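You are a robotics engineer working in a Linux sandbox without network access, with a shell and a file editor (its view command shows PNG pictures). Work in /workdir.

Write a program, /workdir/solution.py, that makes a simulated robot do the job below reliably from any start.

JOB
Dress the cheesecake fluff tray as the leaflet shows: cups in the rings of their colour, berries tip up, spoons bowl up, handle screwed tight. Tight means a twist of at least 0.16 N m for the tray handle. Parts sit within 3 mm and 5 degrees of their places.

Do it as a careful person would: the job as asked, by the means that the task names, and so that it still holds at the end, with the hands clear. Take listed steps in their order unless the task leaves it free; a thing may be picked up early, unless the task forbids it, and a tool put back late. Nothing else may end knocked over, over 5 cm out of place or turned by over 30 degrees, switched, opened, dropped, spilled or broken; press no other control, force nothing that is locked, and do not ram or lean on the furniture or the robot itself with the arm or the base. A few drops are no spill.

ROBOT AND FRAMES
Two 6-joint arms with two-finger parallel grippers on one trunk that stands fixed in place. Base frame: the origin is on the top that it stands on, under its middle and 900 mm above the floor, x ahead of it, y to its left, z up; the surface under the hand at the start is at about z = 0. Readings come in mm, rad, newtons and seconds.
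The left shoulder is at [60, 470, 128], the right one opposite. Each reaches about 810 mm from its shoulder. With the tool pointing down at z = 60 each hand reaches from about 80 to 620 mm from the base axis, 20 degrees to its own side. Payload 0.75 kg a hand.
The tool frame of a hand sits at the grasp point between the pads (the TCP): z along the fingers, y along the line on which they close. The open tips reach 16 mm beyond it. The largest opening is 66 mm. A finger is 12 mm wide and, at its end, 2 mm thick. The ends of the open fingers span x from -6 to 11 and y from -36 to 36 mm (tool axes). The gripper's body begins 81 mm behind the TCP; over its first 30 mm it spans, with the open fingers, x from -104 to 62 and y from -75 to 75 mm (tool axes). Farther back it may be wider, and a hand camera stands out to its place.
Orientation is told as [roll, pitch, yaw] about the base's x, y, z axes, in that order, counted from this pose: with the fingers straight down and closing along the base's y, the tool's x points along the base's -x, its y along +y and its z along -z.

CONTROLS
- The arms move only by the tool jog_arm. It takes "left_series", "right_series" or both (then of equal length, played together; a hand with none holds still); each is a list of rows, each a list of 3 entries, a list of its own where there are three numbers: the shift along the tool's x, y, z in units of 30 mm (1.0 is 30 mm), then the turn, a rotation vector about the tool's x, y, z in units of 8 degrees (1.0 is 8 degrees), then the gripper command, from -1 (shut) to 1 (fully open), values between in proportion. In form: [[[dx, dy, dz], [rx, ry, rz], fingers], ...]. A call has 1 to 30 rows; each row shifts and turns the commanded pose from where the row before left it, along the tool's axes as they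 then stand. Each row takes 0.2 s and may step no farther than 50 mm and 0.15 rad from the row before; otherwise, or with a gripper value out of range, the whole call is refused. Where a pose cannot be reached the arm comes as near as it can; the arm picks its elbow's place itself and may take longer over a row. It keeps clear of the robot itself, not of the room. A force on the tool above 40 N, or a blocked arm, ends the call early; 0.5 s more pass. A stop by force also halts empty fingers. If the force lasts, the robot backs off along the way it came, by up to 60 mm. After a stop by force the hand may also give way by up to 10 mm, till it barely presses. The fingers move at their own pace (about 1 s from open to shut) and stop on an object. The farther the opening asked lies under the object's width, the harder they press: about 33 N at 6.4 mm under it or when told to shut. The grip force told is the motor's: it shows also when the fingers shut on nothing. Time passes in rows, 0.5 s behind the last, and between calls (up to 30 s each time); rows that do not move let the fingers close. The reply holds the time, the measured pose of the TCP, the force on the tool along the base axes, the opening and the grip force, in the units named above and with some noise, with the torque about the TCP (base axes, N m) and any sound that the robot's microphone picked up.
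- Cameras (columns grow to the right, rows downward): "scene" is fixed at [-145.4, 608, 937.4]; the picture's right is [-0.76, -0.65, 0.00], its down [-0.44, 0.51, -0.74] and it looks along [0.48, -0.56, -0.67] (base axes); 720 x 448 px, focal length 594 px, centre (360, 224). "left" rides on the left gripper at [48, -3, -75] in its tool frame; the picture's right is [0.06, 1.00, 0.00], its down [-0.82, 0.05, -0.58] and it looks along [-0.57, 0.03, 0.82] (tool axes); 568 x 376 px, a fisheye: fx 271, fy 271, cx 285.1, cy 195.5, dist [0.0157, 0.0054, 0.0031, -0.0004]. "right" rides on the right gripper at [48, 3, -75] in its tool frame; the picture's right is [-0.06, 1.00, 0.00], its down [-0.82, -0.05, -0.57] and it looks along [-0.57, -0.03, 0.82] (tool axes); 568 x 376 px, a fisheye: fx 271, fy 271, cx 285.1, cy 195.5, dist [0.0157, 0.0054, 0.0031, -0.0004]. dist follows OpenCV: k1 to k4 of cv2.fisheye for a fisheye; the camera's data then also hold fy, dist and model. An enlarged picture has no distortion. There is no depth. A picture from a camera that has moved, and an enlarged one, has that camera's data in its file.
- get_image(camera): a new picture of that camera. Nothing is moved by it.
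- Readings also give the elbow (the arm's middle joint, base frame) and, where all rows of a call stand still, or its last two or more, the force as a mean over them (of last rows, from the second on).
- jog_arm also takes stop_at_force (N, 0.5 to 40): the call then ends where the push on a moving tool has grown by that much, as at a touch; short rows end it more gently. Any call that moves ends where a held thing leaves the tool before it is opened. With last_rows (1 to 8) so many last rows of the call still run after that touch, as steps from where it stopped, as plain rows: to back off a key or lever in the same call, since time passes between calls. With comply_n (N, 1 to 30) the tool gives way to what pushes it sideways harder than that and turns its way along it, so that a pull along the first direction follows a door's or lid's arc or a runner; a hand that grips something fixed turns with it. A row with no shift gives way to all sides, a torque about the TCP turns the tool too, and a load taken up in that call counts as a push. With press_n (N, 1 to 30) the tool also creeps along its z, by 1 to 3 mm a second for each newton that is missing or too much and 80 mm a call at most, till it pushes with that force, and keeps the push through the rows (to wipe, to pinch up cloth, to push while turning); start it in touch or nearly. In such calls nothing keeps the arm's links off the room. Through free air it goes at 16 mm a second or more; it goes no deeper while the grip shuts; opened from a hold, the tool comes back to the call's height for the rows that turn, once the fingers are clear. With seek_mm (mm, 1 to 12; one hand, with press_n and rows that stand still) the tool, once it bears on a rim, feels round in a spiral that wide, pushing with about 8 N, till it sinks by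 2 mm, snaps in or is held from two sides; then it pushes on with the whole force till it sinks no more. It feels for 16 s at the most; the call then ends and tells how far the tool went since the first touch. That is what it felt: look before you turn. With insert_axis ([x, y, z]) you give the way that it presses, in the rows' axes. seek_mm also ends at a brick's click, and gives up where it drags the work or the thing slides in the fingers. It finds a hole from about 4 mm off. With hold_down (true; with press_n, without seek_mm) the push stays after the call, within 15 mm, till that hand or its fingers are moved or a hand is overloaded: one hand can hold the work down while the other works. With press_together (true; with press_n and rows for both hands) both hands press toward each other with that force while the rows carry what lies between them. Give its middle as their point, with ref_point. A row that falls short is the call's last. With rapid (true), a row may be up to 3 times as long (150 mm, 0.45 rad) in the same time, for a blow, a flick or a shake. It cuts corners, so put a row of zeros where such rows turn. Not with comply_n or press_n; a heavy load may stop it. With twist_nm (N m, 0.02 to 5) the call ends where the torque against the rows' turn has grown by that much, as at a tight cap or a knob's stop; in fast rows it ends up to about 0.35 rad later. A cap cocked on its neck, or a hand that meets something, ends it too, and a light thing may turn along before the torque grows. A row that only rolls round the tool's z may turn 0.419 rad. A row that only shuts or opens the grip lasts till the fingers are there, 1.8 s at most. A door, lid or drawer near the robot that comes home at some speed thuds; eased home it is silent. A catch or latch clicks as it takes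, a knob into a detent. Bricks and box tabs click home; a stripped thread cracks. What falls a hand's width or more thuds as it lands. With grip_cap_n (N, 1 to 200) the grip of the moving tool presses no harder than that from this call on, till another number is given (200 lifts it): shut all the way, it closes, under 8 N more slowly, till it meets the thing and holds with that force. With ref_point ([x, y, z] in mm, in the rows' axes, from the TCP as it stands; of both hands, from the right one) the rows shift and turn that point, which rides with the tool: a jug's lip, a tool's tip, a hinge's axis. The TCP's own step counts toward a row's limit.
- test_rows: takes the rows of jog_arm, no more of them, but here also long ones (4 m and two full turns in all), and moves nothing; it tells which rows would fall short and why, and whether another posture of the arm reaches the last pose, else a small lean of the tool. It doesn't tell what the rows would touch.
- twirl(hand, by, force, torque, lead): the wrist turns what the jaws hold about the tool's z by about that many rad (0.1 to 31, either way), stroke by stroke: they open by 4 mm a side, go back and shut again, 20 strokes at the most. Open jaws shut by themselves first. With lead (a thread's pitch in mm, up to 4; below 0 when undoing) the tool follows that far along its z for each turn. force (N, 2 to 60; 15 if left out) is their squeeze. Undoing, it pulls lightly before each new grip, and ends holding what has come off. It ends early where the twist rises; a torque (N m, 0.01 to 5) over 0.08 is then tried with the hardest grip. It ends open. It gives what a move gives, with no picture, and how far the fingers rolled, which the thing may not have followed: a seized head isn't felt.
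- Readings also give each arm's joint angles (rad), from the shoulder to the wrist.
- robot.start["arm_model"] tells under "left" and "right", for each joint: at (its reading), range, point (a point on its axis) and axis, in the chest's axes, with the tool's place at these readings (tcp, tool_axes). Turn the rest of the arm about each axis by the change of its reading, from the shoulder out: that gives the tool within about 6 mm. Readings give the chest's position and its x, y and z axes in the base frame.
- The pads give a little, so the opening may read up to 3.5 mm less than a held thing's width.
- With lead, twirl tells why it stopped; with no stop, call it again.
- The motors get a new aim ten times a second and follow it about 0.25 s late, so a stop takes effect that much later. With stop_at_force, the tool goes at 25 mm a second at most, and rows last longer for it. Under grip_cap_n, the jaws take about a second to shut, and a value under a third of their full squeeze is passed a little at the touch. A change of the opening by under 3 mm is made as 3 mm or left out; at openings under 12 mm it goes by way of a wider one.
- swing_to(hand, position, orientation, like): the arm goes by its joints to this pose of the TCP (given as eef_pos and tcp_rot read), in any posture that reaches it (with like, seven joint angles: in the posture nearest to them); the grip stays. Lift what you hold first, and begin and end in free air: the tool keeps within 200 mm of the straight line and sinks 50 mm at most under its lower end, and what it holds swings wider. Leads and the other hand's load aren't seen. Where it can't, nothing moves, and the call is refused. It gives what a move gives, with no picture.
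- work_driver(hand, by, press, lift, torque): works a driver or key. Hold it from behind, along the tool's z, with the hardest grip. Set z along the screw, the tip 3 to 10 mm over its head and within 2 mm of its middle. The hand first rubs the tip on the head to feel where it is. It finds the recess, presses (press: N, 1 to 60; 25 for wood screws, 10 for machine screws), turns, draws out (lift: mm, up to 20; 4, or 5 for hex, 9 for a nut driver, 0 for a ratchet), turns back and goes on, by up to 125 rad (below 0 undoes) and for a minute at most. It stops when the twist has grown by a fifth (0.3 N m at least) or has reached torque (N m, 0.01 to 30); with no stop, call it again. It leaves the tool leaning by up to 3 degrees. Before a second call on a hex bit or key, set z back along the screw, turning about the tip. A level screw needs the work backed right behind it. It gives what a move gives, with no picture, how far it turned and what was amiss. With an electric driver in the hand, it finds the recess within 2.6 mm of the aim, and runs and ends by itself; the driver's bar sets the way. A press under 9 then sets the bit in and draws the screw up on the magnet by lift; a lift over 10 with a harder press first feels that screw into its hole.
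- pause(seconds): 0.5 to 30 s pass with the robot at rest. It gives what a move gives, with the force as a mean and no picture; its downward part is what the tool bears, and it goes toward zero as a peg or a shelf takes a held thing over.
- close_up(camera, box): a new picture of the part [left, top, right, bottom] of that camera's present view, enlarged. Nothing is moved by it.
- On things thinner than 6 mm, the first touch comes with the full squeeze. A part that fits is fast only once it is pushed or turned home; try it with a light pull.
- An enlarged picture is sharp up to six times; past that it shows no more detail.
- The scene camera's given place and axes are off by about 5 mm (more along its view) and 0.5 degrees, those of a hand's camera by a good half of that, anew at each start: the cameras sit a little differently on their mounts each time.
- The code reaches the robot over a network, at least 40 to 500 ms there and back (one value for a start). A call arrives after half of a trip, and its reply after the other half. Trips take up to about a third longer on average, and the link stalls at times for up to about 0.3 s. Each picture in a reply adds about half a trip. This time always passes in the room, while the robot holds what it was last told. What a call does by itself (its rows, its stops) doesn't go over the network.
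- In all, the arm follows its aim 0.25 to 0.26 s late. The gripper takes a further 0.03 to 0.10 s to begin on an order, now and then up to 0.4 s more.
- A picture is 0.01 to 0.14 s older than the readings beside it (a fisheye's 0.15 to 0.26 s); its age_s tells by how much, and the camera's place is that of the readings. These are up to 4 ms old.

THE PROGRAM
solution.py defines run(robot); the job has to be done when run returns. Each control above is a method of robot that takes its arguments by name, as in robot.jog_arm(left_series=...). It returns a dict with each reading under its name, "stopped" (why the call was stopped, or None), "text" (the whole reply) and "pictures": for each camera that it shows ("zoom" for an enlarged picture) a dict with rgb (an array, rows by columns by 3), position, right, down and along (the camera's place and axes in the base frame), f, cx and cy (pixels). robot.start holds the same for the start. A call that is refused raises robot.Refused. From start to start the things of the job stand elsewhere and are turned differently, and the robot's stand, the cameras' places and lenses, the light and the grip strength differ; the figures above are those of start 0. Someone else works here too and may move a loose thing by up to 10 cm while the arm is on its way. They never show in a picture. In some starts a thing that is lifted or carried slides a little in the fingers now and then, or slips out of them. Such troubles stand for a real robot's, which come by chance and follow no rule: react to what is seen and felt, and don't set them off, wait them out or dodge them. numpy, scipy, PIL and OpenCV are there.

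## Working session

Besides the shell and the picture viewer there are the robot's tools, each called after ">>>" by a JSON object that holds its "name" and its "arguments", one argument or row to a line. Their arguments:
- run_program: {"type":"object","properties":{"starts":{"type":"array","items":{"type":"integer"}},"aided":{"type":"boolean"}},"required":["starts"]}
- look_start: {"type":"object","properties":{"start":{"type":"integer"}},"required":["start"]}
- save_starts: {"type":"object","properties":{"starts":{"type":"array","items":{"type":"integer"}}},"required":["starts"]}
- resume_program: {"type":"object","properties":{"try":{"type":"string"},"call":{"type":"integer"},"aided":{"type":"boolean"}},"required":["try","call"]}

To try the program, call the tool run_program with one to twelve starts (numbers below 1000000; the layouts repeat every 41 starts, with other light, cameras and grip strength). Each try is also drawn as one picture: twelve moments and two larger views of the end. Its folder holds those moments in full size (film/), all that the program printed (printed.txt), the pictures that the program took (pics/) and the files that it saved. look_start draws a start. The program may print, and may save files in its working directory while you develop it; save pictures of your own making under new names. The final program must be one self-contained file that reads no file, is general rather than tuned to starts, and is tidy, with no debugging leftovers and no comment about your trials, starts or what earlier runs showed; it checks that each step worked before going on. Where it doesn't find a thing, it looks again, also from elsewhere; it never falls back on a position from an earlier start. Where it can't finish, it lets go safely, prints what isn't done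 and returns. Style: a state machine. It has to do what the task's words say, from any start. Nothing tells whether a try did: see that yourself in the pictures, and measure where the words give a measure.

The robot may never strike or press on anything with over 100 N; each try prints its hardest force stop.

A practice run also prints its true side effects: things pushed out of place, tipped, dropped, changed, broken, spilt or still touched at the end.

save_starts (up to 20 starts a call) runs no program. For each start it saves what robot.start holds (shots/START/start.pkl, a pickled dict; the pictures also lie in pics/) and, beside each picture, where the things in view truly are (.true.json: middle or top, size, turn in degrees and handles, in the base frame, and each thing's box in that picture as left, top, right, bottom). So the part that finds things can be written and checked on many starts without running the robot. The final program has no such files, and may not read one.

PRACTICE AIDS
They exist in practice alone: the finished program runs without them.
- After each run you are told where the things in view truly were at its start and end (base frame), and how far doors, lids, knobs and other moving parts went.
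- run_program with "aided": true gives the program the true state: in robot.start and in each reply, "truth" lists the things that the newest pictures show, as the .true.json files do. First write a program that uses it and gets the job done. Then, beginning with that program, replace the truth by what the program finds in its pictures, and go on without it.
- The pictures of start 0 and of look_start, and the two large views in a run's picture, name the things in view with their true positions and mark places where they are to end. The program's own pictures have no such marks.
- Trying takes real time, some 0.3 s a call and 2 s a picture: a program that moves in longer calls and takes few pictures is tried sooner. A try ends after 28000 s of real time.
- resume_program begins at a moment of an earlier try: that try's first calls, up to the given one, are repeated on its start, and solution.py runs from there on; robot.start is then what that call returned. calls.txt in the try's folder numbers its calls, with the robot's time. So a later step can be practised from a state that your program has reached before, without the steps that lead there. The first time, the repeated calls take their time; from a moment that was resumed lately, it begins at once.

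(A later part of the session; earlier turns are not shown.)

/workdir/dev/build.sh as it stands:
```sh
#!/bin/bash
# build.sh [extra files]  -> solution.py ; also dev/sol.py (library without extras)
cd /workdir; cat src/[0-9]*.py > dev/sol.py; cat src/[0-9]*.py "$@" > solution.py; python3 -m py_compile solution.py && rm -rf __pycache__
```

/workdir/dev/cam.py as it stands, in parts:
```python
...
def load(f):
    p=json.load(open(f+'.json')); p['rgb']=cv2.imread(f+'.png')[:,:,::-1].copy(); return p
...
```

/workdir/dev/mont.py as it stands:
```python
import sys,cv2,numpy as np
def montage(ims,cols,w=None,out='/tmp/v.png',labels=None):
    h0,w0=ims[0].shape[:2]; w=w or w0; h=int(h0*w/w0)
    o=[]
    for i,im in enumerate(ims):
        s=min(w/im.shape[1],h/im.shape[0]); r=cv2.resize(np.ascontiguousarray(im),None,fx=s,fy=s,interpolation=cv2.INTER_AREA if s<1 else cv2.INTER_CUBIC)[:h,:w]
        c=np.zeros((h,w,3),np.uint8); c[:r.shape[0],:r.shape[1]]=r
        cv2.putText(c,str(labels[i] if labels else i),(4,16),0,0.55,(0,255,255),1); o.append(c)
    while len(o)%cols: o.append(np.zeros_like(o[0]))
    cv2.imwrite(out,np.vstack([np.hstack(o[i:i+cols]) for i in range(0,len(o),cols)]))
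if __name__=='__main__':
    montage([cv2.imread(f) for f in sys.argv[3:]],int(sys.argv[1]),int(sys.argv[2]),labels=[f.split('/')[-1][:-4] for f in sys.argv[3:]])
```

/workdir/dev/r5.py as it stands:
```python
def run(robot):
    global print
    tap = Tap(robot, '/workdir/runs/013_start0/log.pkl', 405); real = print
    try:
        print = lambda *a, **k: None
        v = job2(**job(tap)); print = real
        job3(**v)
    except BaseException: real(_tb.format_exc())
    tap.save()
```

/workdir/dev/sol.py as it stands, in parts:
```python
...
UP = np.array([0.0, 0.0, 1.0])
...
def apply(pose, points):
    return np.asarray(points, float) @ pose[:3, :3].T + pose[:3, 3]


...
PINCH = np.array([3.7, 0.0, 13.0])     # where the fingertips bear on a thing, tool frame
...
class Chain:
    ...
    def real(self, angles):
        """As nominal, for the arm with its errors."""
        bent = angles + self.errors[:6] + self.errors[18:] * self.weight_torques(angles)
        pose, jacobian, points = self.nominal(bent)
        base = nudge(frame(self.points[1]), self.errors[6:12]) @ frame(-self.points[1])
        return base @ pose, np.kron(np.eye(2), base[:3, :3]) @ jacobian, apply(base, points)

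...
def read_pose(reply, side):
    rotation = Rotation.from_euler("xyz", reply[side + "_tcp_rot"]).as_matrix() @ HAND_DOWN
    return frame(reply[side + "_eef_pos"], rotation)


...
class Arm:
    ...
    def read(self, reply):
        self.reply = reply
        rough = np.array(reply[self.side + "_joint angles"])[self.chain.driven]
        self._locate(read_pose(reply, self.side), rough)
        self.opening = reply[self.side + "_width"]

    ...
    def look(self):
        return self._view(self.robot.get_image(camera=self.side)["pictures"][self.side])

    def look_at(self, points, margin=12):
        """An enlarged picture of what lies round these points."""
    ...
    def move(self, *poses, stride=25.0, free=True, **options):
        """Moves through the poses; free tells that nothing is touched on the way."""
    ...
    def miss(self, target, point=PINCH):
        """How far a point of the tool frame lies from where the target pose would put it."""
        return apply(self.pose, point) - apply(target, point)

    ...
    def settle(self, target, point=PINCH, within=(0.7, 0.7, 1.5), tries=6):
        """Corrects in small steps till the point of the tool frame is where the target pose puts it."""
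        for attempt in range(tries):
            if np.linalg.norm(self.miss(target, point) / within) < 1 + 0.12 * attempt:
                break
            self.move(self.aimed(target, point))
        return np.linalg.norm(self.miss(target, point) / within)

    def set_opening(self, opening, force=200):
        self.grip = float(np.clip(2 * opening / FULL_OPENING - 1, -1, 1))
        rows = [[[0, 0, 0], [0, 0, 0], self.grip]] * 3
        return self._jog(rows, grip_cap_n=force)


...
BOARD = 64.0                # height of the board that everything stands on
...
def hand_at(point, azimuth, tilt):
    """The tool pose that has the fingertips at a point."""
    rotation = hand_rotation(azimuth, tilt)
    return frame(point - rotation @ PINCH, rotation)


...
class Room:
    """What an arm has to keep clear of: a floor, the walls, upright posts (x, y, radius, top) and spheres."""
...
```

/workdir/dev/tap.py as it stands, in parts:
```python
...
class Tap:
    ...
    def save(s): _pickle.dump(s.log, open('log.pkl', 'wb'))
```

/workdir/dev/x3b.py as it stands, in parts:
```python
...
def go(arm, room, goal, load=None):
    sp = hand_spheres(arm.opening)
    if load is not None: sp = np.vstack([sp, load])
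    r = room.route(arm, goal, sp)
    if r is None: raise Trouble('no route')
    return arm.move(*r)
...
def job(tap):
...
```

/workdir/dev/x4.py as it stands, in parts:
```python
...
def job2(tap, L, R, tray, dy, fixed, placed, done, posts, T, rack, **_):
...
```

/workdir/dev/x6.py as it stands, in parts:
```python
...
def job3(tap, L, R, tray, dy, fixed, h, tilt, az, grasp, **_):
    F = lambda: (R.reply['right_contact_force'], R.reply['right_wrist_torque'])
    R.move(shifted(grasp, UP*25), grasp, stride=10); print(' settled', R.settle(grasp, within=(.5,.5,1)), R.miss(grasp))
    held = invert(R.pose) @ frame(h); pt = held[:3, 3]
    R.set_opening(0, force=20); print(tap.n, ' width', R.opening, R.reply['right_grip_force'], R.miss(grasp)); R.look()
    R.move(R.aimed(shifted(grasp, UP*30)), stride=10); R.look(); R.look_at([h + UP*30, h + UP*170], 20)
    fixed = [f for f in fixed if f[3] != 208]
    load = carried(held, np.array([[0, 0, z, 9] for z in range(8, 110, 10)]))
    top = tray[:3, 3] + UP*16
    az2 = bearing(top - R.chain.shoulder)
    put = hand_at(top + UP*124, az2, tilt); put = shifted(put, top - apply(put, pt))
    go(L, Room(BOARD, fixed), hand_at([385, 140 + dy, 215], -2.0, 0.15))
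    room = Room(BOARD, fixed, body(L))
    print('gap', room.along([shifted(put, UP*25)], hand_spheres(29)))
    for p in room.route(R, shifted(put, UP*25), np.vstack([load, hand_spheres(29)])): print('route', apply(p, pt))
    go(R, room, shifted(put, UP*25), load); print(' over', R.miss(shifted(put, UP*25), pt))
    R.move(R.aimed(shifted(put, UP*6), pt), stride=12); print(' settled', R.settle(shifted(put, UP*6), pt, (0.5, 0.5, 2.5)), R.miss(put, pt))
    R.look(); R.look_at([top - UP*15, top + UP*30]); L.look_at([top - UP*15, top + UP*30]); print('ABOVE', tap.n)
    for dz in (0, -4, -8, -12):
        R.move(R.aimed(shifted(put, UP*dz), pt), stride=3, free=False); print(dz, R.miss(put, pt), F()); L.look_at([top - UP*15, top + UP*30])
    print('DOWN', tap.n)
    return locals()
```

>>> {"name": "resume_program", "arguments": {
  "try": "013_start0",
  "call": 405
}}

```text
start 0: the program ran to its end; ended at 601 s after 19 calls; force stops 0; side effects: dessert handle is still touched; picture: runs/015_start0/film.png
truly, at the start (base frame, mm): round serving tray middle [325.0, -10.0, 87.0], turned -90.0 degrees; vanilla fluff cup middle [430.0, 310.0, 98.0], turned -90.0 degrees; strawberry fluff cup middle [335.0, 205.0, 98.0], turned -90.0 degrees; cocoa fluff cup middle [240.0, 310.0, 98.0], turned -90.0 degrees; vanilla fluff cup middle [240.0, 205.0, 98.0], turned -90.0 degrees; strawberry fluff cup middle [335.0, 310.0, 98.0], turned -90.0 degrees; cocoa fluff cup middle [430.0, 205.0, 98.0], turned -90.0 degrees; tasting spoon middle [435.0, -194.0, 116.0], turned -90.0 degrees; tasting spoon middle [435.0, -228.0, 116.0], turned -90.0 degrees; tasting spoon middle [435.0, -262.0, 116.0], turned -90.0 degrees; tasting spoon middle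 [435.0, -296.0, 116.0], turned -90.0 degrees; tasting spoon middle [435.0, -330.0, 116.0], turned -90.0 degrees; tasting spoon middle [435.0, -364.0, 116.0], turned -90.0 degrees; garnish berry middle [345.0, -211.0, 81.0], turned -90.0 degrees; garnish berry middle [345.0, -272.0, 81.0], turned -20.0 degrees; garnish berry middle [345.0, -334.0, 81.0], turned 50.0 degrees
truly, at the end (base frame, mm): round serving tray middle [325.0, -9.0, 87.0], turned -90.0 degrees; vanilla fluff cup middle [325.0, 71.0, 107.0], turned -122.0 degrees; strawberry fluff cup middle [394.0, -49.0, 107.0], turned -103.0 degrees; cocoa fluff cup middle [394.0, 30.0, 107.0], turned -102.0 degrees; vanilla fluff cup middle [326.0, -89.0, 107.0], turned -98.0 degrees; strawberry fluff cup middle [256.0, 31.0, 107.0], turned -125.0 degrees; cocoa fluff cup middle [257.0, -49.0, 107.0], turned -123.0 degrees; tasting spoon middle [273.0, -100.0, 134.0], turned -87.0 degrees; tasting spoon middle [377.0, -97.0, 134.0], turned -88.0 degrees; tasting spoon middle [221.0, -8.0, 134.0], turned -86.0 degrees; tasting spoon middle [429.0, -8.0, 134.0], turned -88.0 degrees; tasting spoon middle [270.0, 80.0, 134.0], turned -88.0 degrees; tasting spoon middle [377.0, 80.0, 134.0], turned -88.0 degrees; garnish berry middle [326.0, 74.0, 150.0], turned -12.0 degrees; garnish berry middle [396.0, 33.0, 150.0], turned 1.0 degrees; garnish berry middle [255.0, -47.0, 150.0], turned 75.0 degrees
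 settled 0.7442361437069837 [ 0.15 -0.32  0.23]
401  width 28.8 19.6 [0.34 0.35 0.01]
gap -1.3868464926143105
route [ 219.51 -354.86  201.45]
route [325.   -10.   201.44]
route [325. -10. 123.]
 over [-1.51 -0.11 -3.37]
 settled 1.2229187774859787 [ 0.17 -0.57  5.29]
ABOVE 416
0 [ 0.13 -0.19 -3.01] ([1.4, 4.5, 3.3], [-0.19, 0.08, -0.05])
-4 [-0.97 -0.2  -6.09] ([1.8, 1.4, 2.6], [-0.2, 0.04, 0.0])
-8 [-1.13 -0.57 -7.1 ] ([2.8, 7.7, 3.6], [-0.11, 0.29, 0.02])
-12 [-0.26  0.97 -7.93] ([-2.2, -0.9, 11.0], [-0.23, 0.09, -0.06])
DOWN 424
```

```bash
cd /workdir; python3 dev/mont.py 4 480 runs/015_start0/pics/4*.png; python3 - <<'E'
import pickle
L=pickle.load(open('/workdir/runs/015_start0/log.pkl','rb'))
for i,e in enumerate(L):
    if i>404 and e['name']=='jog_arm':
        r=e['reply']; print(i,list(e['args']),r['right_eef_pos'],r['right_tcp_rot'],r['right_contact_force'],r['right_wrist_torque'],r['right_width'])
E
```

```text
406 ['left_series'] [215.3, -353.9, 238.0] [0.003, -0.471, 0.63] [-0.5, -1.8, -3.1] [0.03, -0.06, 0.01] 28.8
407 ['right_series'] [319.8, -6.3, 261.5] [0.009, -0.449, 1.042] [6.8, 11.3, 4.0] [-0.16, 0.1, -0.01] 28.8
408 ['right_series'] [321.8, -6.5, 244.4] [0.008, -0.445, 1.042] [6.6, 10.8, 3.8] [-0.17, 0.09, 0.0] 28.8
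409 ['right_series'] [320.9, -6.5, 244.3] [0.007, -0.448, 1.042] [6.3, 10.4, 3.7] [-0.17, 0.15, 0.04] 28.8
410 ['right_series'] [321.2, -5.5, 248.1] [0.009, -0.459, 1.042] [-0.1, -0.6, -6.3] [0.12, -0.12, 0.01] 28.8
411 ['right_series'] [320.4, -7.5, 245.5] [0.009, -0.455, 1.042] [4.8, 8.8, 2.7] [-0.22, 0.06, 0.01] 28.8
412 ['right_series'] [320.8, -7.6, 245.5] [0.01, -0.455, 1.04] [-5.0, -8.1, -5.7] [0.09, -0.17, -0.03] 28.8
413 ['right_series'] [321.4, -7.4, 245.2] [0.011, -0.454, 1.04] [-5.1, -9.2, -7.7] [0.14, -0.13, 0.0] 28.8
417 ['right_series'] [321.6, -7.1, 236.9] [0.013, -0.454, 1.04] [1.4, 4.5, 3.3] [-0.19, 0.08, -0.05] 28.8
419 ['right_series'] [321.1, -6.8, 233.8] [0.016, -0.45, 1.038] [1.8, 1.4, 2.6] [-0.2, 0.04, 0.0] 28.8
421 ['right_series'] [320.8, -7.4, 232.8] [0.016, -0.452, 1.038] [2.8, 7.7, 3.6] [-0.11, 0.29, 0.02] 28.8
423 ['right_series'] [321.2, -6.7, 232.0] [0.016, -0.459, 1.04] [-2.2, -0.9, 11.0] [-0.23, 0.09, -0.06] 28.5
```

View /tmp/v.png

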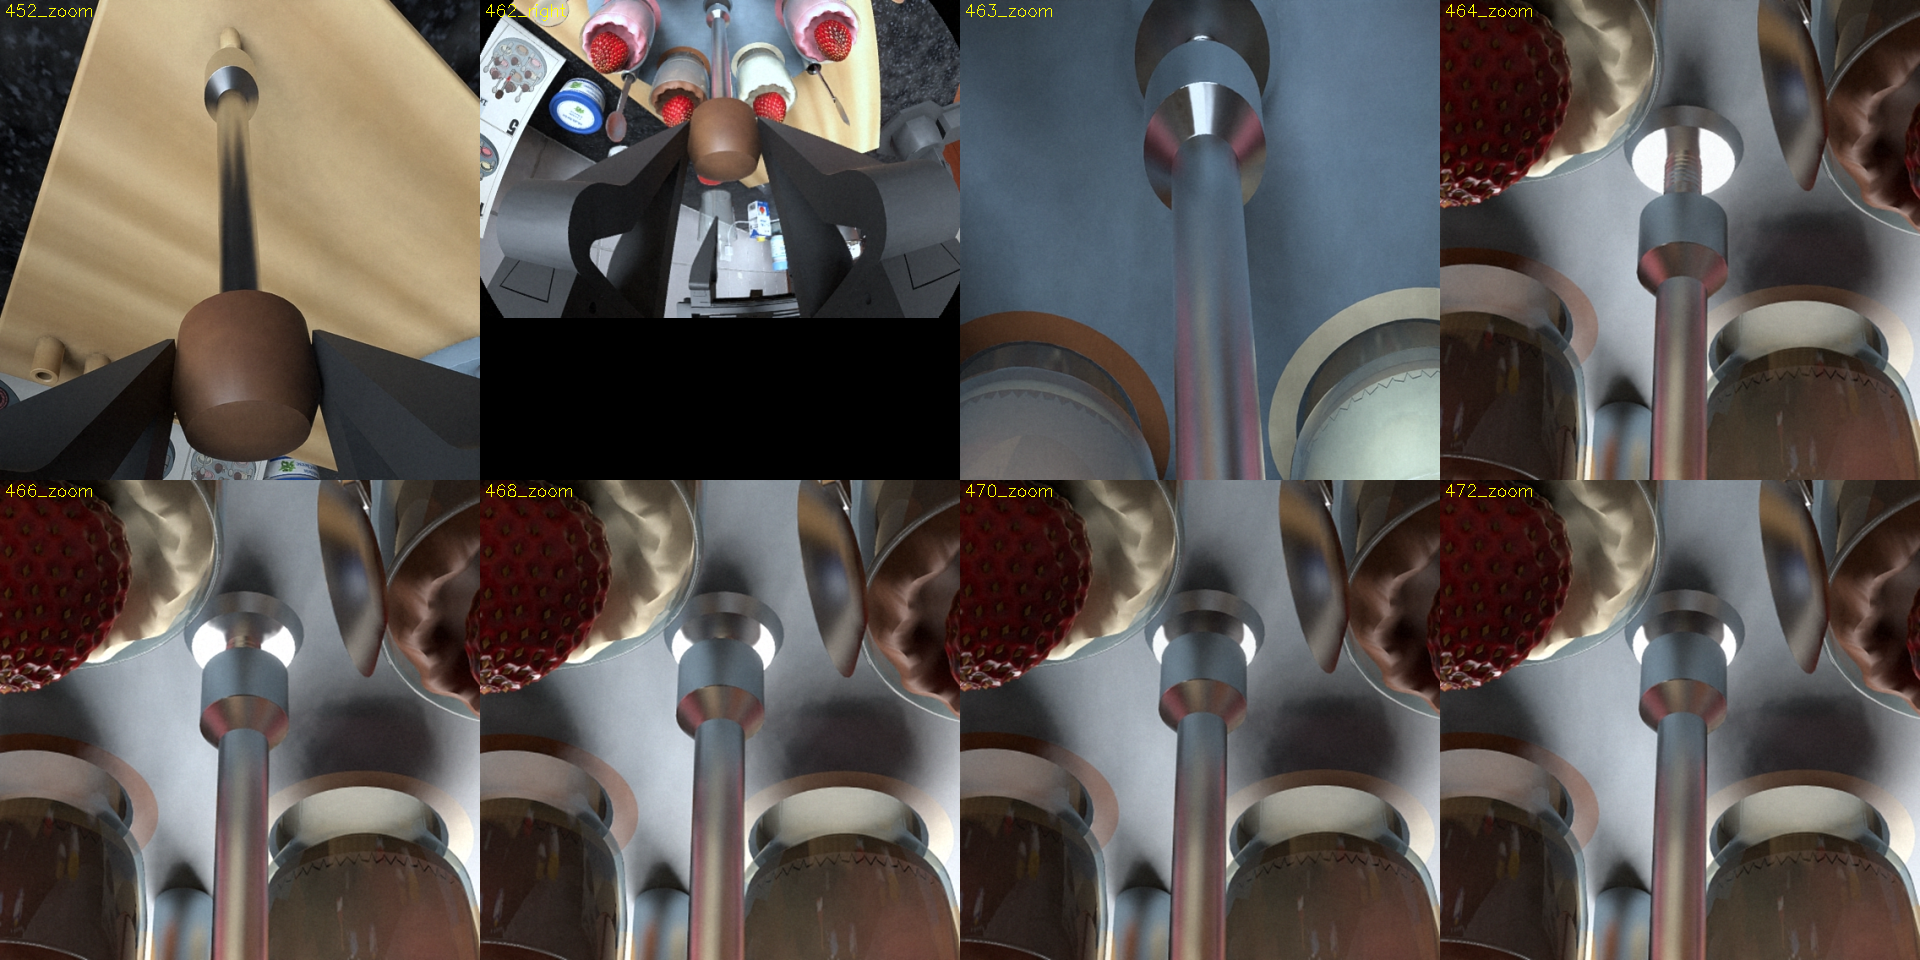

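```bash
cd /workdir; python3 - <<'E'
s=open('/workdir/dev/x6.py').read()
s=s.replace("for dz in (0, -4, -8, -12):","for dz in (0, -4):")
s=s.replace("    print('DOWN', tap.n)\n","""    print('DOWN', tap.n)
    go(L, Room(BOARD, fixed), hand_at([420, 230 + dy, 330], -2.0, 0.0))
    axis = top * [1, 1, 0]; z = apply(R.pose, PINCH)[2]
    def cone(a, z): return hand_at(axis + UP*z, az2 + np.radians(a), tilt)
    R.set_opening(0, force=7)
    start = 0
    for k in range(20):
        poses = [cone(a, z - 1.0 * (start - a) / 120) for a in np.arange(start - 10, -56, -5)]
        R.move(*poses, free=False)
        lag = R.command - R.angles
        print(tap.n, 'stroke', k, 'miss', R.miss(poses[-1]), 'z %.1f' % apply(R.pose, PINCH)[2], 'roll lag %.1f' % (lag[5]*1e3), F(), R.opening, R.reply['right_grip_force'])
        R.set_opening(40)
        if k % 2 == 0: L.look_at([top - UP*15, top + UP*15])
        start = 55
        R.move(*[cone(a, z) for a in np.arange(-45, 56, 10)]); R.settle(cone(55, z), within=(.6,.6,1.5))
        if k % 4 == 0: R.look()
        R.set_opening(0, force=7)
""")
open('/workdir/dev/x7.py','w').write(s)
E
sed -i 's#013_start0/log.pkl., 405#015_start0/log.pkl'"'"', 420#' dev/r5.py; grep Tap dev/r5.py
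bash dev/build.sh dev/tap.py dev/x3b.py dev/x4.py dev/x7.py dev/r5.py
```

```text
    tap = Tap(robot, '/workdir/runs/015_start0/log.pkl', 420); real = print
```

>>> {"name": "resume_program", "arguments": {
  "try": "015_start0",
  "call": 420
}}

```text
start 0: the program ran to its end; ended at 598 s after 0 calls; force stops 0; side effects: dessert handle is still touched; picture: runs/016_start0/film.png
truly, at the start (base frame, mm): round serving tray middle [325.0, -10.0, 87.0], turned -90.0 degrees; vanilla fluff cup middle [430.0, 310.0, 98.0], turned -90.0 degrees; strawberry fluff cup middle [335.0, 205.0, 98.0], turned -90.0 degrees; cocoa fluff cup middle [240.0, 310.0, 98.0], turned -90.0 degrees; vanilla fluff cup middle [240.0, 205.0, 98.0], turned -90.0 degrees; strawberry fluff cup middle [335.0, 310.0, 98.0], turned -90.0 degrees; cocoa fluff cup middle [430.0, 205.0, 98.0], turned -90.0 degrees; tasting spoon middle [435.0, -194.0, 116.0], turned -90.0 degrees; tasting spoon middle [435.0, -228.0, 116.0], turned -90.0 degrees; tasting spoon middle [435.0, -262.0, 116.0], turned -90.0 degrees; tasting spoon middle [435.0, -296.0, 116.0], turned -90.0 degrees; tasting spoon middle [435.0, -330.0, 116.0], turned -90.0 degrees; tasting spoon middle [435.0, -364.0, 116.0], turned -90.0 degrees; garnish berry middle [345.0, -211.0, 81.0], turned -90.0 degrees; garnish berry middle [345.0, -272.0, 81.0], turned -20.0 degrees; garnish berry middle [345.0, -334.0, 81.0], turned 50.0 degrees
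truly, at the end (base frame, mm): round serving tray middle [325.0, -10.0, 87.0], turned -90.0 degrees; vanilla fluff cup middle [324.0, 70.0, 107.0], turned -122.0 degrees; strawberry fluff cup middle [394.0, -50.0, 107.0], turned -103.0 degrees; cocoa fluff cup middle [394.0, 29.0, 107.0], turned -102.0 degrees; vanilla fluff cup middle [326.0, -90.0, 107.0], turned -98.0 degrees; strawberry fluff cup middle [255.0, 30.0, 107.0], turned -125.0 degrees; cocoa fluff cup middle [256.0, -50.0, 107.0], turned -123.0 degrees; tasting spoon middle [270.0, -101.0, 134.0], turned -87.0 degrees; tasting spoon middle [379.0, -99.0, 134.0], turned -88.0 degrees; tasting spoon middle [221.0, -11.0, 134.0], turned -86.0 degrees; tasting spoon middle [429.0, -8.0, 134.0], turned -88.0 degrees; tasting spoon middle [270.0, 80.0, 134.0], turned -88.0 degrees; tasting spoon middle [377.0, 80.0, 134.0], turned -88.0 degrees; garnish berry middle [325.0, 73.0, 150.0], turned -12.0 degrees; garnish berry middle [395.0, 32.0, 150.0], turned 1.0 degrees; garnish berry middle [254.0, -48.0, 150.0], turned 75.0 degrees
 settled 0.7442361437069837 [ 0.15 -0.32  0.23]
401  width 28.8 19.6 [0.34 0.35 0.01]
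gap -1.3868464926143105
route [ 219.51 -354.86  201.45]
route [325.   -10.   201.44]
route [325. -10. 123.]
 over [-1.51 -0.11 -3.37]
 settled 1.2229187774859787 [ 0.17 -0.57  5.29]
ABOVE 416
0 [ 0.13 -0.19 -3.01] ([1.4, 4.5, 3.3], [-0.19, 0.08, -0.05])
-4 [-0.97 -0.2  -6.09] ([1.8, 1.4, 2.6], [-0.2, 0.04, 0.0])
DOWN 420
Traceback (most recent call last):
  File "solution.py", line 950, in run
    job3(**v)
    ~~~~^^^^^
  File "solution.py", line 927, in job3
    go(L, Room(BOARD, fixed), hand_at([420, 230 + dy, 330], -2.0, 0.0))
    ~~^^^^^^^^^^^^^^^^^^^^^^^^^^^^^^^^^^^^^^^^^^^^^^^^^^^^^^^^^^^^^^^^^
  File "solution.py", line 781, in go
    if r is None: raise Trouble('no route')
                  ^^^^^^^^^^^^^^^^^^^^^^^^^
<run_path>.Trouble: no route
```

```bash
cd /workdir; sed -i 's/hand_at(\[420, 230 + dy, 330\], -2.0, 0.0)/hand_at([425, 220 + dy, 285], -2.0, 0.15)/' dev/x7.py;  bash dev/build.sh dev/tap.py dev/x3b.py dev/x4.py dev/x7.py dev/r5.py
```

```text
(no output)
```

>>> {"name": "resume_program", "arguments": {
  "try": "015_start0",
  "call": 420
}}

```text
start 0: the program ran to its end; ended at 960 s after 153 calls; force stops 0; side effects: dessert handle is still touched; picture: runs/017_start0/film.png
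truly, at the start (base frame, mm): round serving tray middle [325.0, -10.0, 87.0], turned -90.0 degrees; vanilla fluff cup middle [430.0, 310.0, 98.0], turned -90.0 degrees; strawberry fluff cup middle [335.0, 205.0, 98.0], turned -90.0 degrees; cocoa fluff cup middle [240.0, 310.0, 98.0], turned -90.0 degrees; vanilla fluff cup middle [240.0, 205.0, 98.0], turned -90.0 degrees; strawberry fluff cup middle [335.0, 310.0, 98.0], turned -90.0 degrees; cocoa fluff cup middle [430.0, 205.0, 98.0], turned -90.0 degrees; tasting spoon middle [435.0, -194.0, 116.0], turned -90.0 degrees; tasting spoon middle [435.0, -228.0, 116.0], turned -90.0 degrees; tasting spoon middle [435.0, -262.0, 116.0], turned -90.0 degrees; tasting spoon middle [435.0, -296.0, 116.0], turned -90.0 degrees; tasting spoon middle [435.0, -330.0, 116.0], turned -90.0 degrees; tasting spoon middle [435.0, -364.0, 116.0], turned -90.0 degrees; garnish berry middle [345.0, -211.0, 81.0], turned -90.0 degrees; garnish berry middle [345.0, -272.0, 81.0], turned -20.0 degrees; garnish berry middle [345.0, -334.0, 81.0], turned 50.0 degrees
truly, at the end (base frame, mm): round serving tray middle [324.0, -10.0, 87.0], turned -90.0 degrees; vanilla fluff cup middle [324.0, 70.0, 107.0], turned -122.0 degrees; strawberry fluff cup middle [393.0, -50.0, 107.0], turned -104.0 degrees; cocoa fluff cup middle [393.0, 29.0, 107.0], turned -102.0 degrees; vanilla fluff cup middle [325.0, -90.0, 107.0], turned -98.0 degrees; strawberry fluff cup middle [255.0, 30.0, 107.0], turned -126.0 degrees; cocoa fluff cup middle [255.0, -50.0, 107.0], turned -124.0 degrees; tasting spoon middle [271.0, -100.0, 134.0], turned -87.0 degrees; tasting spoon middle [376.0, -98.0, 134.0], turned -88.0 degrees; tasting spoon middle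 [220.0, -8.0, 134.0], turned -86.0 degrees; tasting spoon middle [428.0, -9.0, 134.0], turned -88.0 degrees; tasting spoon middle [270.0, 80.0, 134.0], turned -88.0 degrees; tasting spoon middle [377.0, 79.0, 134.0], turned -88.0 degrees; garnish berry middle [325.0, 73.0, 150.0], turned -12.0 degrees; garnish berry middle [395.0, 31.0, 150.0], turned 1.0 degrees; garnish berry middle [254.0, -48.0, 150.0], turned 75.0 degrees
e [ 219.51 -354.86  201.45]
route [325.   -10.   201.44]
route [325. -10. 123.]
 over [-1.51 -0.11 -3.37]
 settled 1.2229187774859787 [ 0.17 -0.57  5.29]
ABOVE 416
0 [ 0.13 -0.19 -3.01] ([1.4, 4.5, 3.3], [-0.19, 0.08, -0.05])
-4 [-0.97 -0.2  -6.09] ([1.8, 1.4, 2.6], [-0.2, 0.04, 0.0])
DOWN 420
423 stroke 0 miss [ 0.73  0.72 -0.26] z 215.4 roll lag 13.0 ([-4.1, -12.6, -6.6], [0.18, -0.03, 0.14]) 29.1 7.4
431 stroke 1 miss [ 0.81  0.71 -1.36] z 213.8 roll lag 5.5 ([-2.9, -10.8, -7.0], [0.27, -0.05, 0.09]) 28.8 8.9
435 stroke 2 miss [ 0.31  0.23 -0.08] z 215.1 roll lag 7.6 ([-2.4, -10.5, -0.3], [0.27, -0.03, 0.12]) 29.1 8.7
441 stroke 3 miss [ 0.18  0.25 -0.99] z 214.2 roll lag 7.7 ([-2.5, -10.8, -0.1], [0.22, 0.0, 0.13]) 29.1 5.5
446 stroke 4 miss [-0.49  0.21  0.39] z 215.6 roll lag 6.6 ([-0.5, -4.9, 0.5], [0.08, 0.03, 0.1]) 29.1 4.8
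452 stroke 5 miss [0.36 0.28 0.01] z 215.2 roll lag 5.7 ([-2.8, -9.7, 0.4], [0.23, 0.0, 0.18]) 28.8 8.1
457 stroke 6 miss [ 0.06 -0.06 -0.38] z 214.8 roll lag 3.4 ([-2.1, -8.5, 0.3], [0.16, 0.0, 0.13]) 29.1 7.1
466 stroke 7 miss [-0.99 -0.   -1.86] z 213.3 roll lag 1.1 ([-3.1, -10.9, 0.0], [0.19, -0.04, 0.11]) 29.1 6.2
472 stroke 8 miss [ 0.01 -0.16 -0.78] z 214.4 roll lag 6.2 ([-3.4, -10.0, 0.5], [0.17, -0.06, 0.13]) 28.8 8.7
480 stroke 9 miss [ 0.56 -0.21 -0.8 ] z 214.4 roll lag 3.7 ([-1.4, -9.5, -0.7], [0.23, -0.06, 0.13]) 28.8 9.3
487 stroke 10 miss [-0.59 -0.08 -0.78] z 214.4 roll lag 13.5 ([-3.9, -11.8, 0.6], [0.13, -0.01, 0.16]) 29.1 6.8
495 stroke 11 miss [-0.78 -0.34 -1.3 ] z 213.9 roll lag 6.0 ([-3.2, -11.9, -0.6], [0.17, -0.02, 0.17]) 29.1 5.1
503 stroke 12 miss [ 0.43 -0.23 -1.19] z 214.0 roll lag 7.9 ([-2.5, -11.3, -0.3], [0.22, -0.01, 0.18]) 29.1 5.4
514 stroke 13 miss [-0.55 -0.14 -1.3 ] z 213.9 roll lag 7.5 ([-3.6, -11.1, 0.3], [0.15, -0.03, 0.2]) 29.1 6.0
520 stroke 14 miss [-0.07 -0.16 -0.48] z 214.7 roll lag 5.7 ([-4.0, -12.6, 0.6], [0.16, 0.01, 0.15]) 29.1 5.8
527 stroke 15 miss [-1.77 -0.47 -1.49] z 213.7 roll lag 4.1 ([-3.3, -11.6, 0.3], [0.17, -0.01, 0.19]) 29.1 6.1
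537 stroke 16 miss [-0.61 -0.27 -1.07] z 214.1 roll lag 3.4 ([-3.7, -11.1, -1.0], [0.17, -0.02, 0.15]) 29.1 5.6
549 stroke 17 miss [-0.87 -0.2  -1.37] z 213.8 roll lag 4.0 ([-3.8, -12.0, -0.9], [0.17, -0.04, 0.21]) 29.1 5.7
555 stroke 18 miss [-0.12  0.06 -1.29] z 213.9 roll lag 1.6 ([-3.6, -11.1, -0.4], [0.13, -0.01, 0.17]) 29.1 6.0
564 stroke 19 miss [-1.51 -0.37 -0.99] z 214.2 roll lag 7.0 ([-2.4, -12.0, -0.5], [0.16, 0.05, 0.23]) 29.1 6.0
```

```bash
cd /workdir; python3 dev/mont.py 5 380 $(ls runs/017_start0/pics/*_zoom.png | tail -10) $(ls runs/017_start0/pics/*_right.png | tail -5)
```

```text
(no output)
```

View /tmp/v.png

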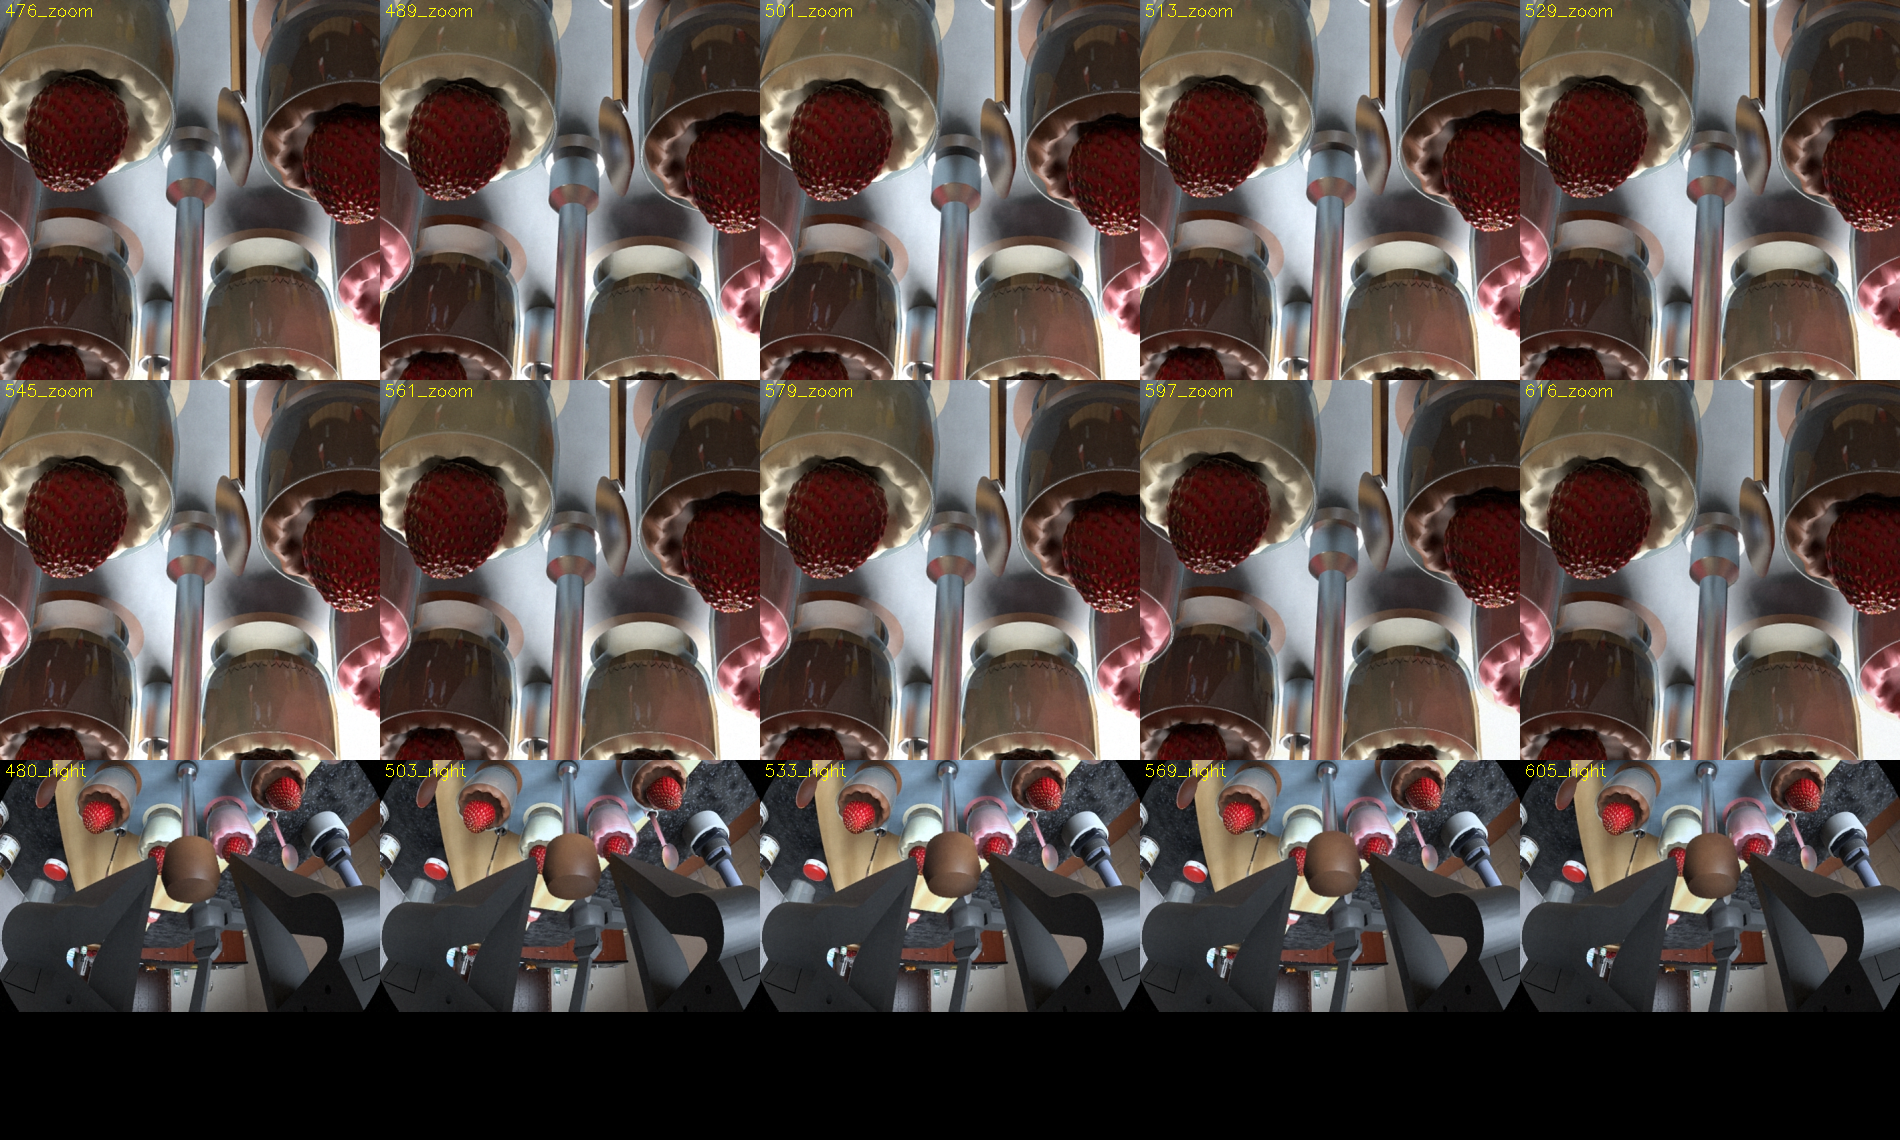

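```bash
cd /workdir; cat > dev/x8.py <<'E'
def job4(tap, L, R, cone, z, top, **_):
    def tq():
        r = R.reply; t = np.array(r['right_wrist_torque']); return 'roll %.3f vert %.2f' % (-t @ read_pose(r, 'right')[:3, 2], t[2])
    R.set_opening(40); a = 55
    for a in range(52, 30, -3):
        R.move(cone(a, z)); print('free', a, tq())
    R.settle(cone(a, z))
    for force in (12, 20, 200):
        R.set_opening(0, force=force); print('grip', R.reply['right_grip_force'], tq())
        for k in range(10):
            a -= 3; R.move(cone(a, z), free=False); print(force, a, tq(), R.miss(cone(a, z)), R.reply['right_contact_force'], R.reply['right_grip_force'])
        L.look_at([top - UP*15, top + UP*15])
    print(R.reply['text'])
    for k in range(20):
        a += 3; R.move(cone(a, z), free=False); print('undo', a, tq())
    R.set_opening(40)
E
cat > dev/r5.py <<'E'
def run(robot):
    global print
    tap = Tap(robot, '/workdir/runs/017_start0/log.pkl', 573); real = print
    try:
        print = lambda *a, **k: None
        v = job3(**job2(**job(tap))); print = real
        job4(**v)
    except BaseException: real(_tb.format_exc())
    tap.save()
E
tail -1 runs/017_start0/calls.txt; bash dev/build.sh dev/tap.py dev/x3b.py dev/x4.py dev/x7.py dev/x8.py dev/r5.py;  python3 - <<'E'
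import pickle,sys
sys.path.insert(0,'/workdir/dev'); from sol import *
L=pickle.load(open('/workdir/runs/017_start0/log.pkl','rb'))
print([round(float(-np.array(L[i]['reply']['right_wrist_torque'])@read_pose(L[i]['reply'],'right')[:3,2]),2) for i in (423,431,435,441,446,452,457,466,472,480,487,495,503,514,520,527,537,549,555,564)])
E
```

```text
573 960.1 s jog_arm
[0.05, -0.03, -0.01, 0.02, 0.05, 0.06, 0.05, 0.02, 0.05, 0.02, 0.09, 0.08, 0.07, 0.12, 0.07, 0.1, 0.06, 0.12, 0.1, 0.14]
```

>>> {"name": "resume_program", "arguments": {
  "try": "017_start0",
  "call": 573
}}

```text
start 0: the program ran to its end; ended at 1059 s after 72 calls; force stops 0; side effects: none; picture: runs/018_start0/film.png
truly, at the start (base frame, mm): round serving tray middle [325.0, -10.0, 87.0], turned -90.0 degrees; vanilla fluff cup middle [430.0, 310.0, 98.0], turned -90.0 degrees; strawberry fluff cup middle [335.0, 205.0, 98.0], turned -90.0 degrees; cocoa fluff cup middle [240.0, 310.0, 98.0], turned -90.0 degrees; vanilla fluff cup middle [240.0, 205.0, 98.0], turned -90.0 degrees; strawberry fluff cup middle [335.0, 310.0, 98.0], turned -90.0 degrees; cocoa fluff cup middle [430.0, 205.0, 98.0], turned -90.0 degrees; tasting spoon middle [435.0, -194.0, 116.0], turned -90.0 degrees; tasting spoon middle [435.0, -228.0, 116.0], turned -90.0 degrees; tasting spoon middle [435.0, -262.0, 116.0], turned -90.0 degrees; tasting spoon middle [435.0, -296.0, 116.0], turned -90.0 degrees; tasting spoon middle [435.0, -330.0, 116.0], turned -90.0 degrees; tasting spoon middle [435.0, -364.0, 116.0], turned -90.0 degrees; garnish berry middle [345.0, -211.0, 81.0], turned -90.0 degrees; garnish berry middle [345.0, -272.0, 81.0], turned -20.0 degrees; garnish berry middle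 [345.0, -334.0, 81.0], turned 50.0 degrees
truly, at the end (base frame, mm): round serving tray middle [324.0, -10.0, 87.0], turned -90.0 degrees; vanilla fluff cup middle [324.0, 70.0, 107.0], turned -123.0 degrees; strawberry fluff cup middle [392.0, -50.0, 107.0], turned -104.0 degrees; cocoa fluff cup middle [393.0, 29.0, 107.0], turned -102.0 degrees; vanilla fluff cup middle [325.0, -90.0, 107.0], turned -98.0 degrees; strawberry fluff cup middle [255.0, 30.0, 107.0], turned -126.0 degrees; cocoa fluff cup middle [255.0, -50.0, 107.0], turned -124.0 degrees; tasting spoon middle [271.0, -100.0, 134.0], turned -88.0 degrees; tasting spoon middle [376.0, -99.0, 134.0], turned -88.0 degrees; tasting spoon middle [220.0, -8.0, 134.0], turned -86.0 degrees; tasting spoon middle [428.0, -9.0, 134.0], turned -88.0 degrees; tasting spoon middle [269.0, 80.0, 134.0], turned -89.0 degrees; tasting spoon middle [376.0, 79.0, 134.0], turned -88.0 degrees; garnish berry middle [325.0, 73.0, 150.0], turned -12.0 degrees; garnish berry middle [395.0, 31.0, 150.0], turned 1.0 degrees; garnish berry middle [253.0, -48.0, 150.0], turned 75.0 degrees
 vert 0.24 [ 0.17 -0.36 -0.53] [-0.8, -3.2, 0.6] 18.1
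20 -20 roll 0.228 vert 0.31 [ 0.17 -0.27 -0.58] [-3.9, -10.0, -0.1] 18.1
20 -23 roll 0.234 vert 0.30 [ 0.18 -0.25 -0.63] [-2.7, -9.4, -0.2] 18.4
20 -26 roll 0.251 vert 0.30 [ 0.08 -0.27 -0.66] [-3.2, -8.6, -0.1] 18.9
20 -29 roll 0.224 vert 0.28 [ 0.1  -0.32 -0.87] [-4.3, -9.9, 0.9] 18.8
grip 32.2 roll 0.158 vert 0.33
200 -32 roll 0.211 vert 0.40 [ 0.01 -0.22 -0.85] [-2.6, -10.8, -0.4] 32.5
200 -35 roll 0.314 vert 0.36 [ 0.06 -0.32 -0.87] [-3.6, -10.9, 0.3] 32.3
200 -38 roll 0.282 vert 0.36 [ 0.09 -0.33 -0.87] [-3.9, -10.1, 0.3] 31.9
200 -41 roll 0.287 vert 0.38 [ 0.35 -0.16 -0.96] [-3.5, -10.7, 0.5] 32.1
200 -44 roll 0.240 vert 0.35 [ 0.64 -0.05 -1.05] [-1.3, -8.8, 0.1] 31.2
200 -47 roll 0.218 vert 0.28 [ 0.71 -0.03 -1.14] [-2.7, -10.2, 1.2] 31.5
200 -50 roll 0.257 vert 0.41 [ 0.56  0.05 -1.18] [-2.7, -11.7, 0.0] 31.3
200 -53 roll 0.366 vert 0.51 [ 0.7 -0.  -1.3] [-2.2, -10.1, -0.2] 31.6
200 -56 roll 0.402 vert 0.53 [ 0.08 -0.06 -1.15] [-3.0, -12.6, 1.2] 31.7
200 -59 roll 0.390 vert 0.49 [-0.78 -0.04 -1.23] [-3.6, -11.0, 0.6] 32.1
time: 1033.2
left_eef_pos: [429.2, 221.0, 293.7]
left_tcp_rot: [-0.029, -0.089, -2.055]
left_contact_force: [0.4, 0.3, -0.4]
left_wrist_torque: [0.03, -0.02, 0.0]
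left_width: 65.6
left_grip_force: 0.2
left_joint angles: [0.553, 0.396, 0.0, 0.796, 0.098, 1.97, -1.466]
left_elbow: [204.8, 380.0, 382.1]
right_eef_pos: [316.9, -5.0, 231.1]
right_tcp_rot: [0.026, -0.443, 0.028]
right_contact_force: [-3.6, -11.0, 0.6]
right_wrist_torque: [0.12, 0.03, 0.49]
right_width: 28.5
right_grip_force: 32.1
right_joint angles: [1.211, 0.483, 0.0, 0.935, -0.398, 1.525, 1.155]
right_elbow: [127.0, -289.9, 365.9]
right joints allow a turn about the tool's z of: [1.745, -4.189]
chest position: [-0.0, -0.1, 128.0]
chest axes: [[1.0, 0.0, 0.0], [0.0, 1.0, 0.0], [0.0, 0.0, 1.0]]
undo -56 roll -0.216 vert -0.38
undo -53 roll -0.275 vert -0.33
undo -50 roll -0.151 vert -0.20
undo -47 roll -0.287 vert -0.31
undo -44 roll -0.226 vert -0.35
undo -41 roll -0.250 vert -0.35
undo -38 roll -0.295 vert -0.38
undo -35 roll -0.286 vert -0.29
undo -32 roll -0.300 vert -0.35
undo -29 roll -0.255 vert -0.27
undo -26 roll -0.272 vert -0.26
undo -23 roll -0.075 vert -0.03
undo -20 roll -0.098 vert -0.14
undo -17 roll -0.025 vert -0.09
undo -14 roll -0.060 vert -0.11
undo -11 roll 0.013 vert -0.07
undo -8 roll 0.003 vert -0.05
undo -5 roll -0.078 vert -0.07
undo -2 roll -0.067 vert -0.07
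undo 1 roll -0.088 vert -0.07
```

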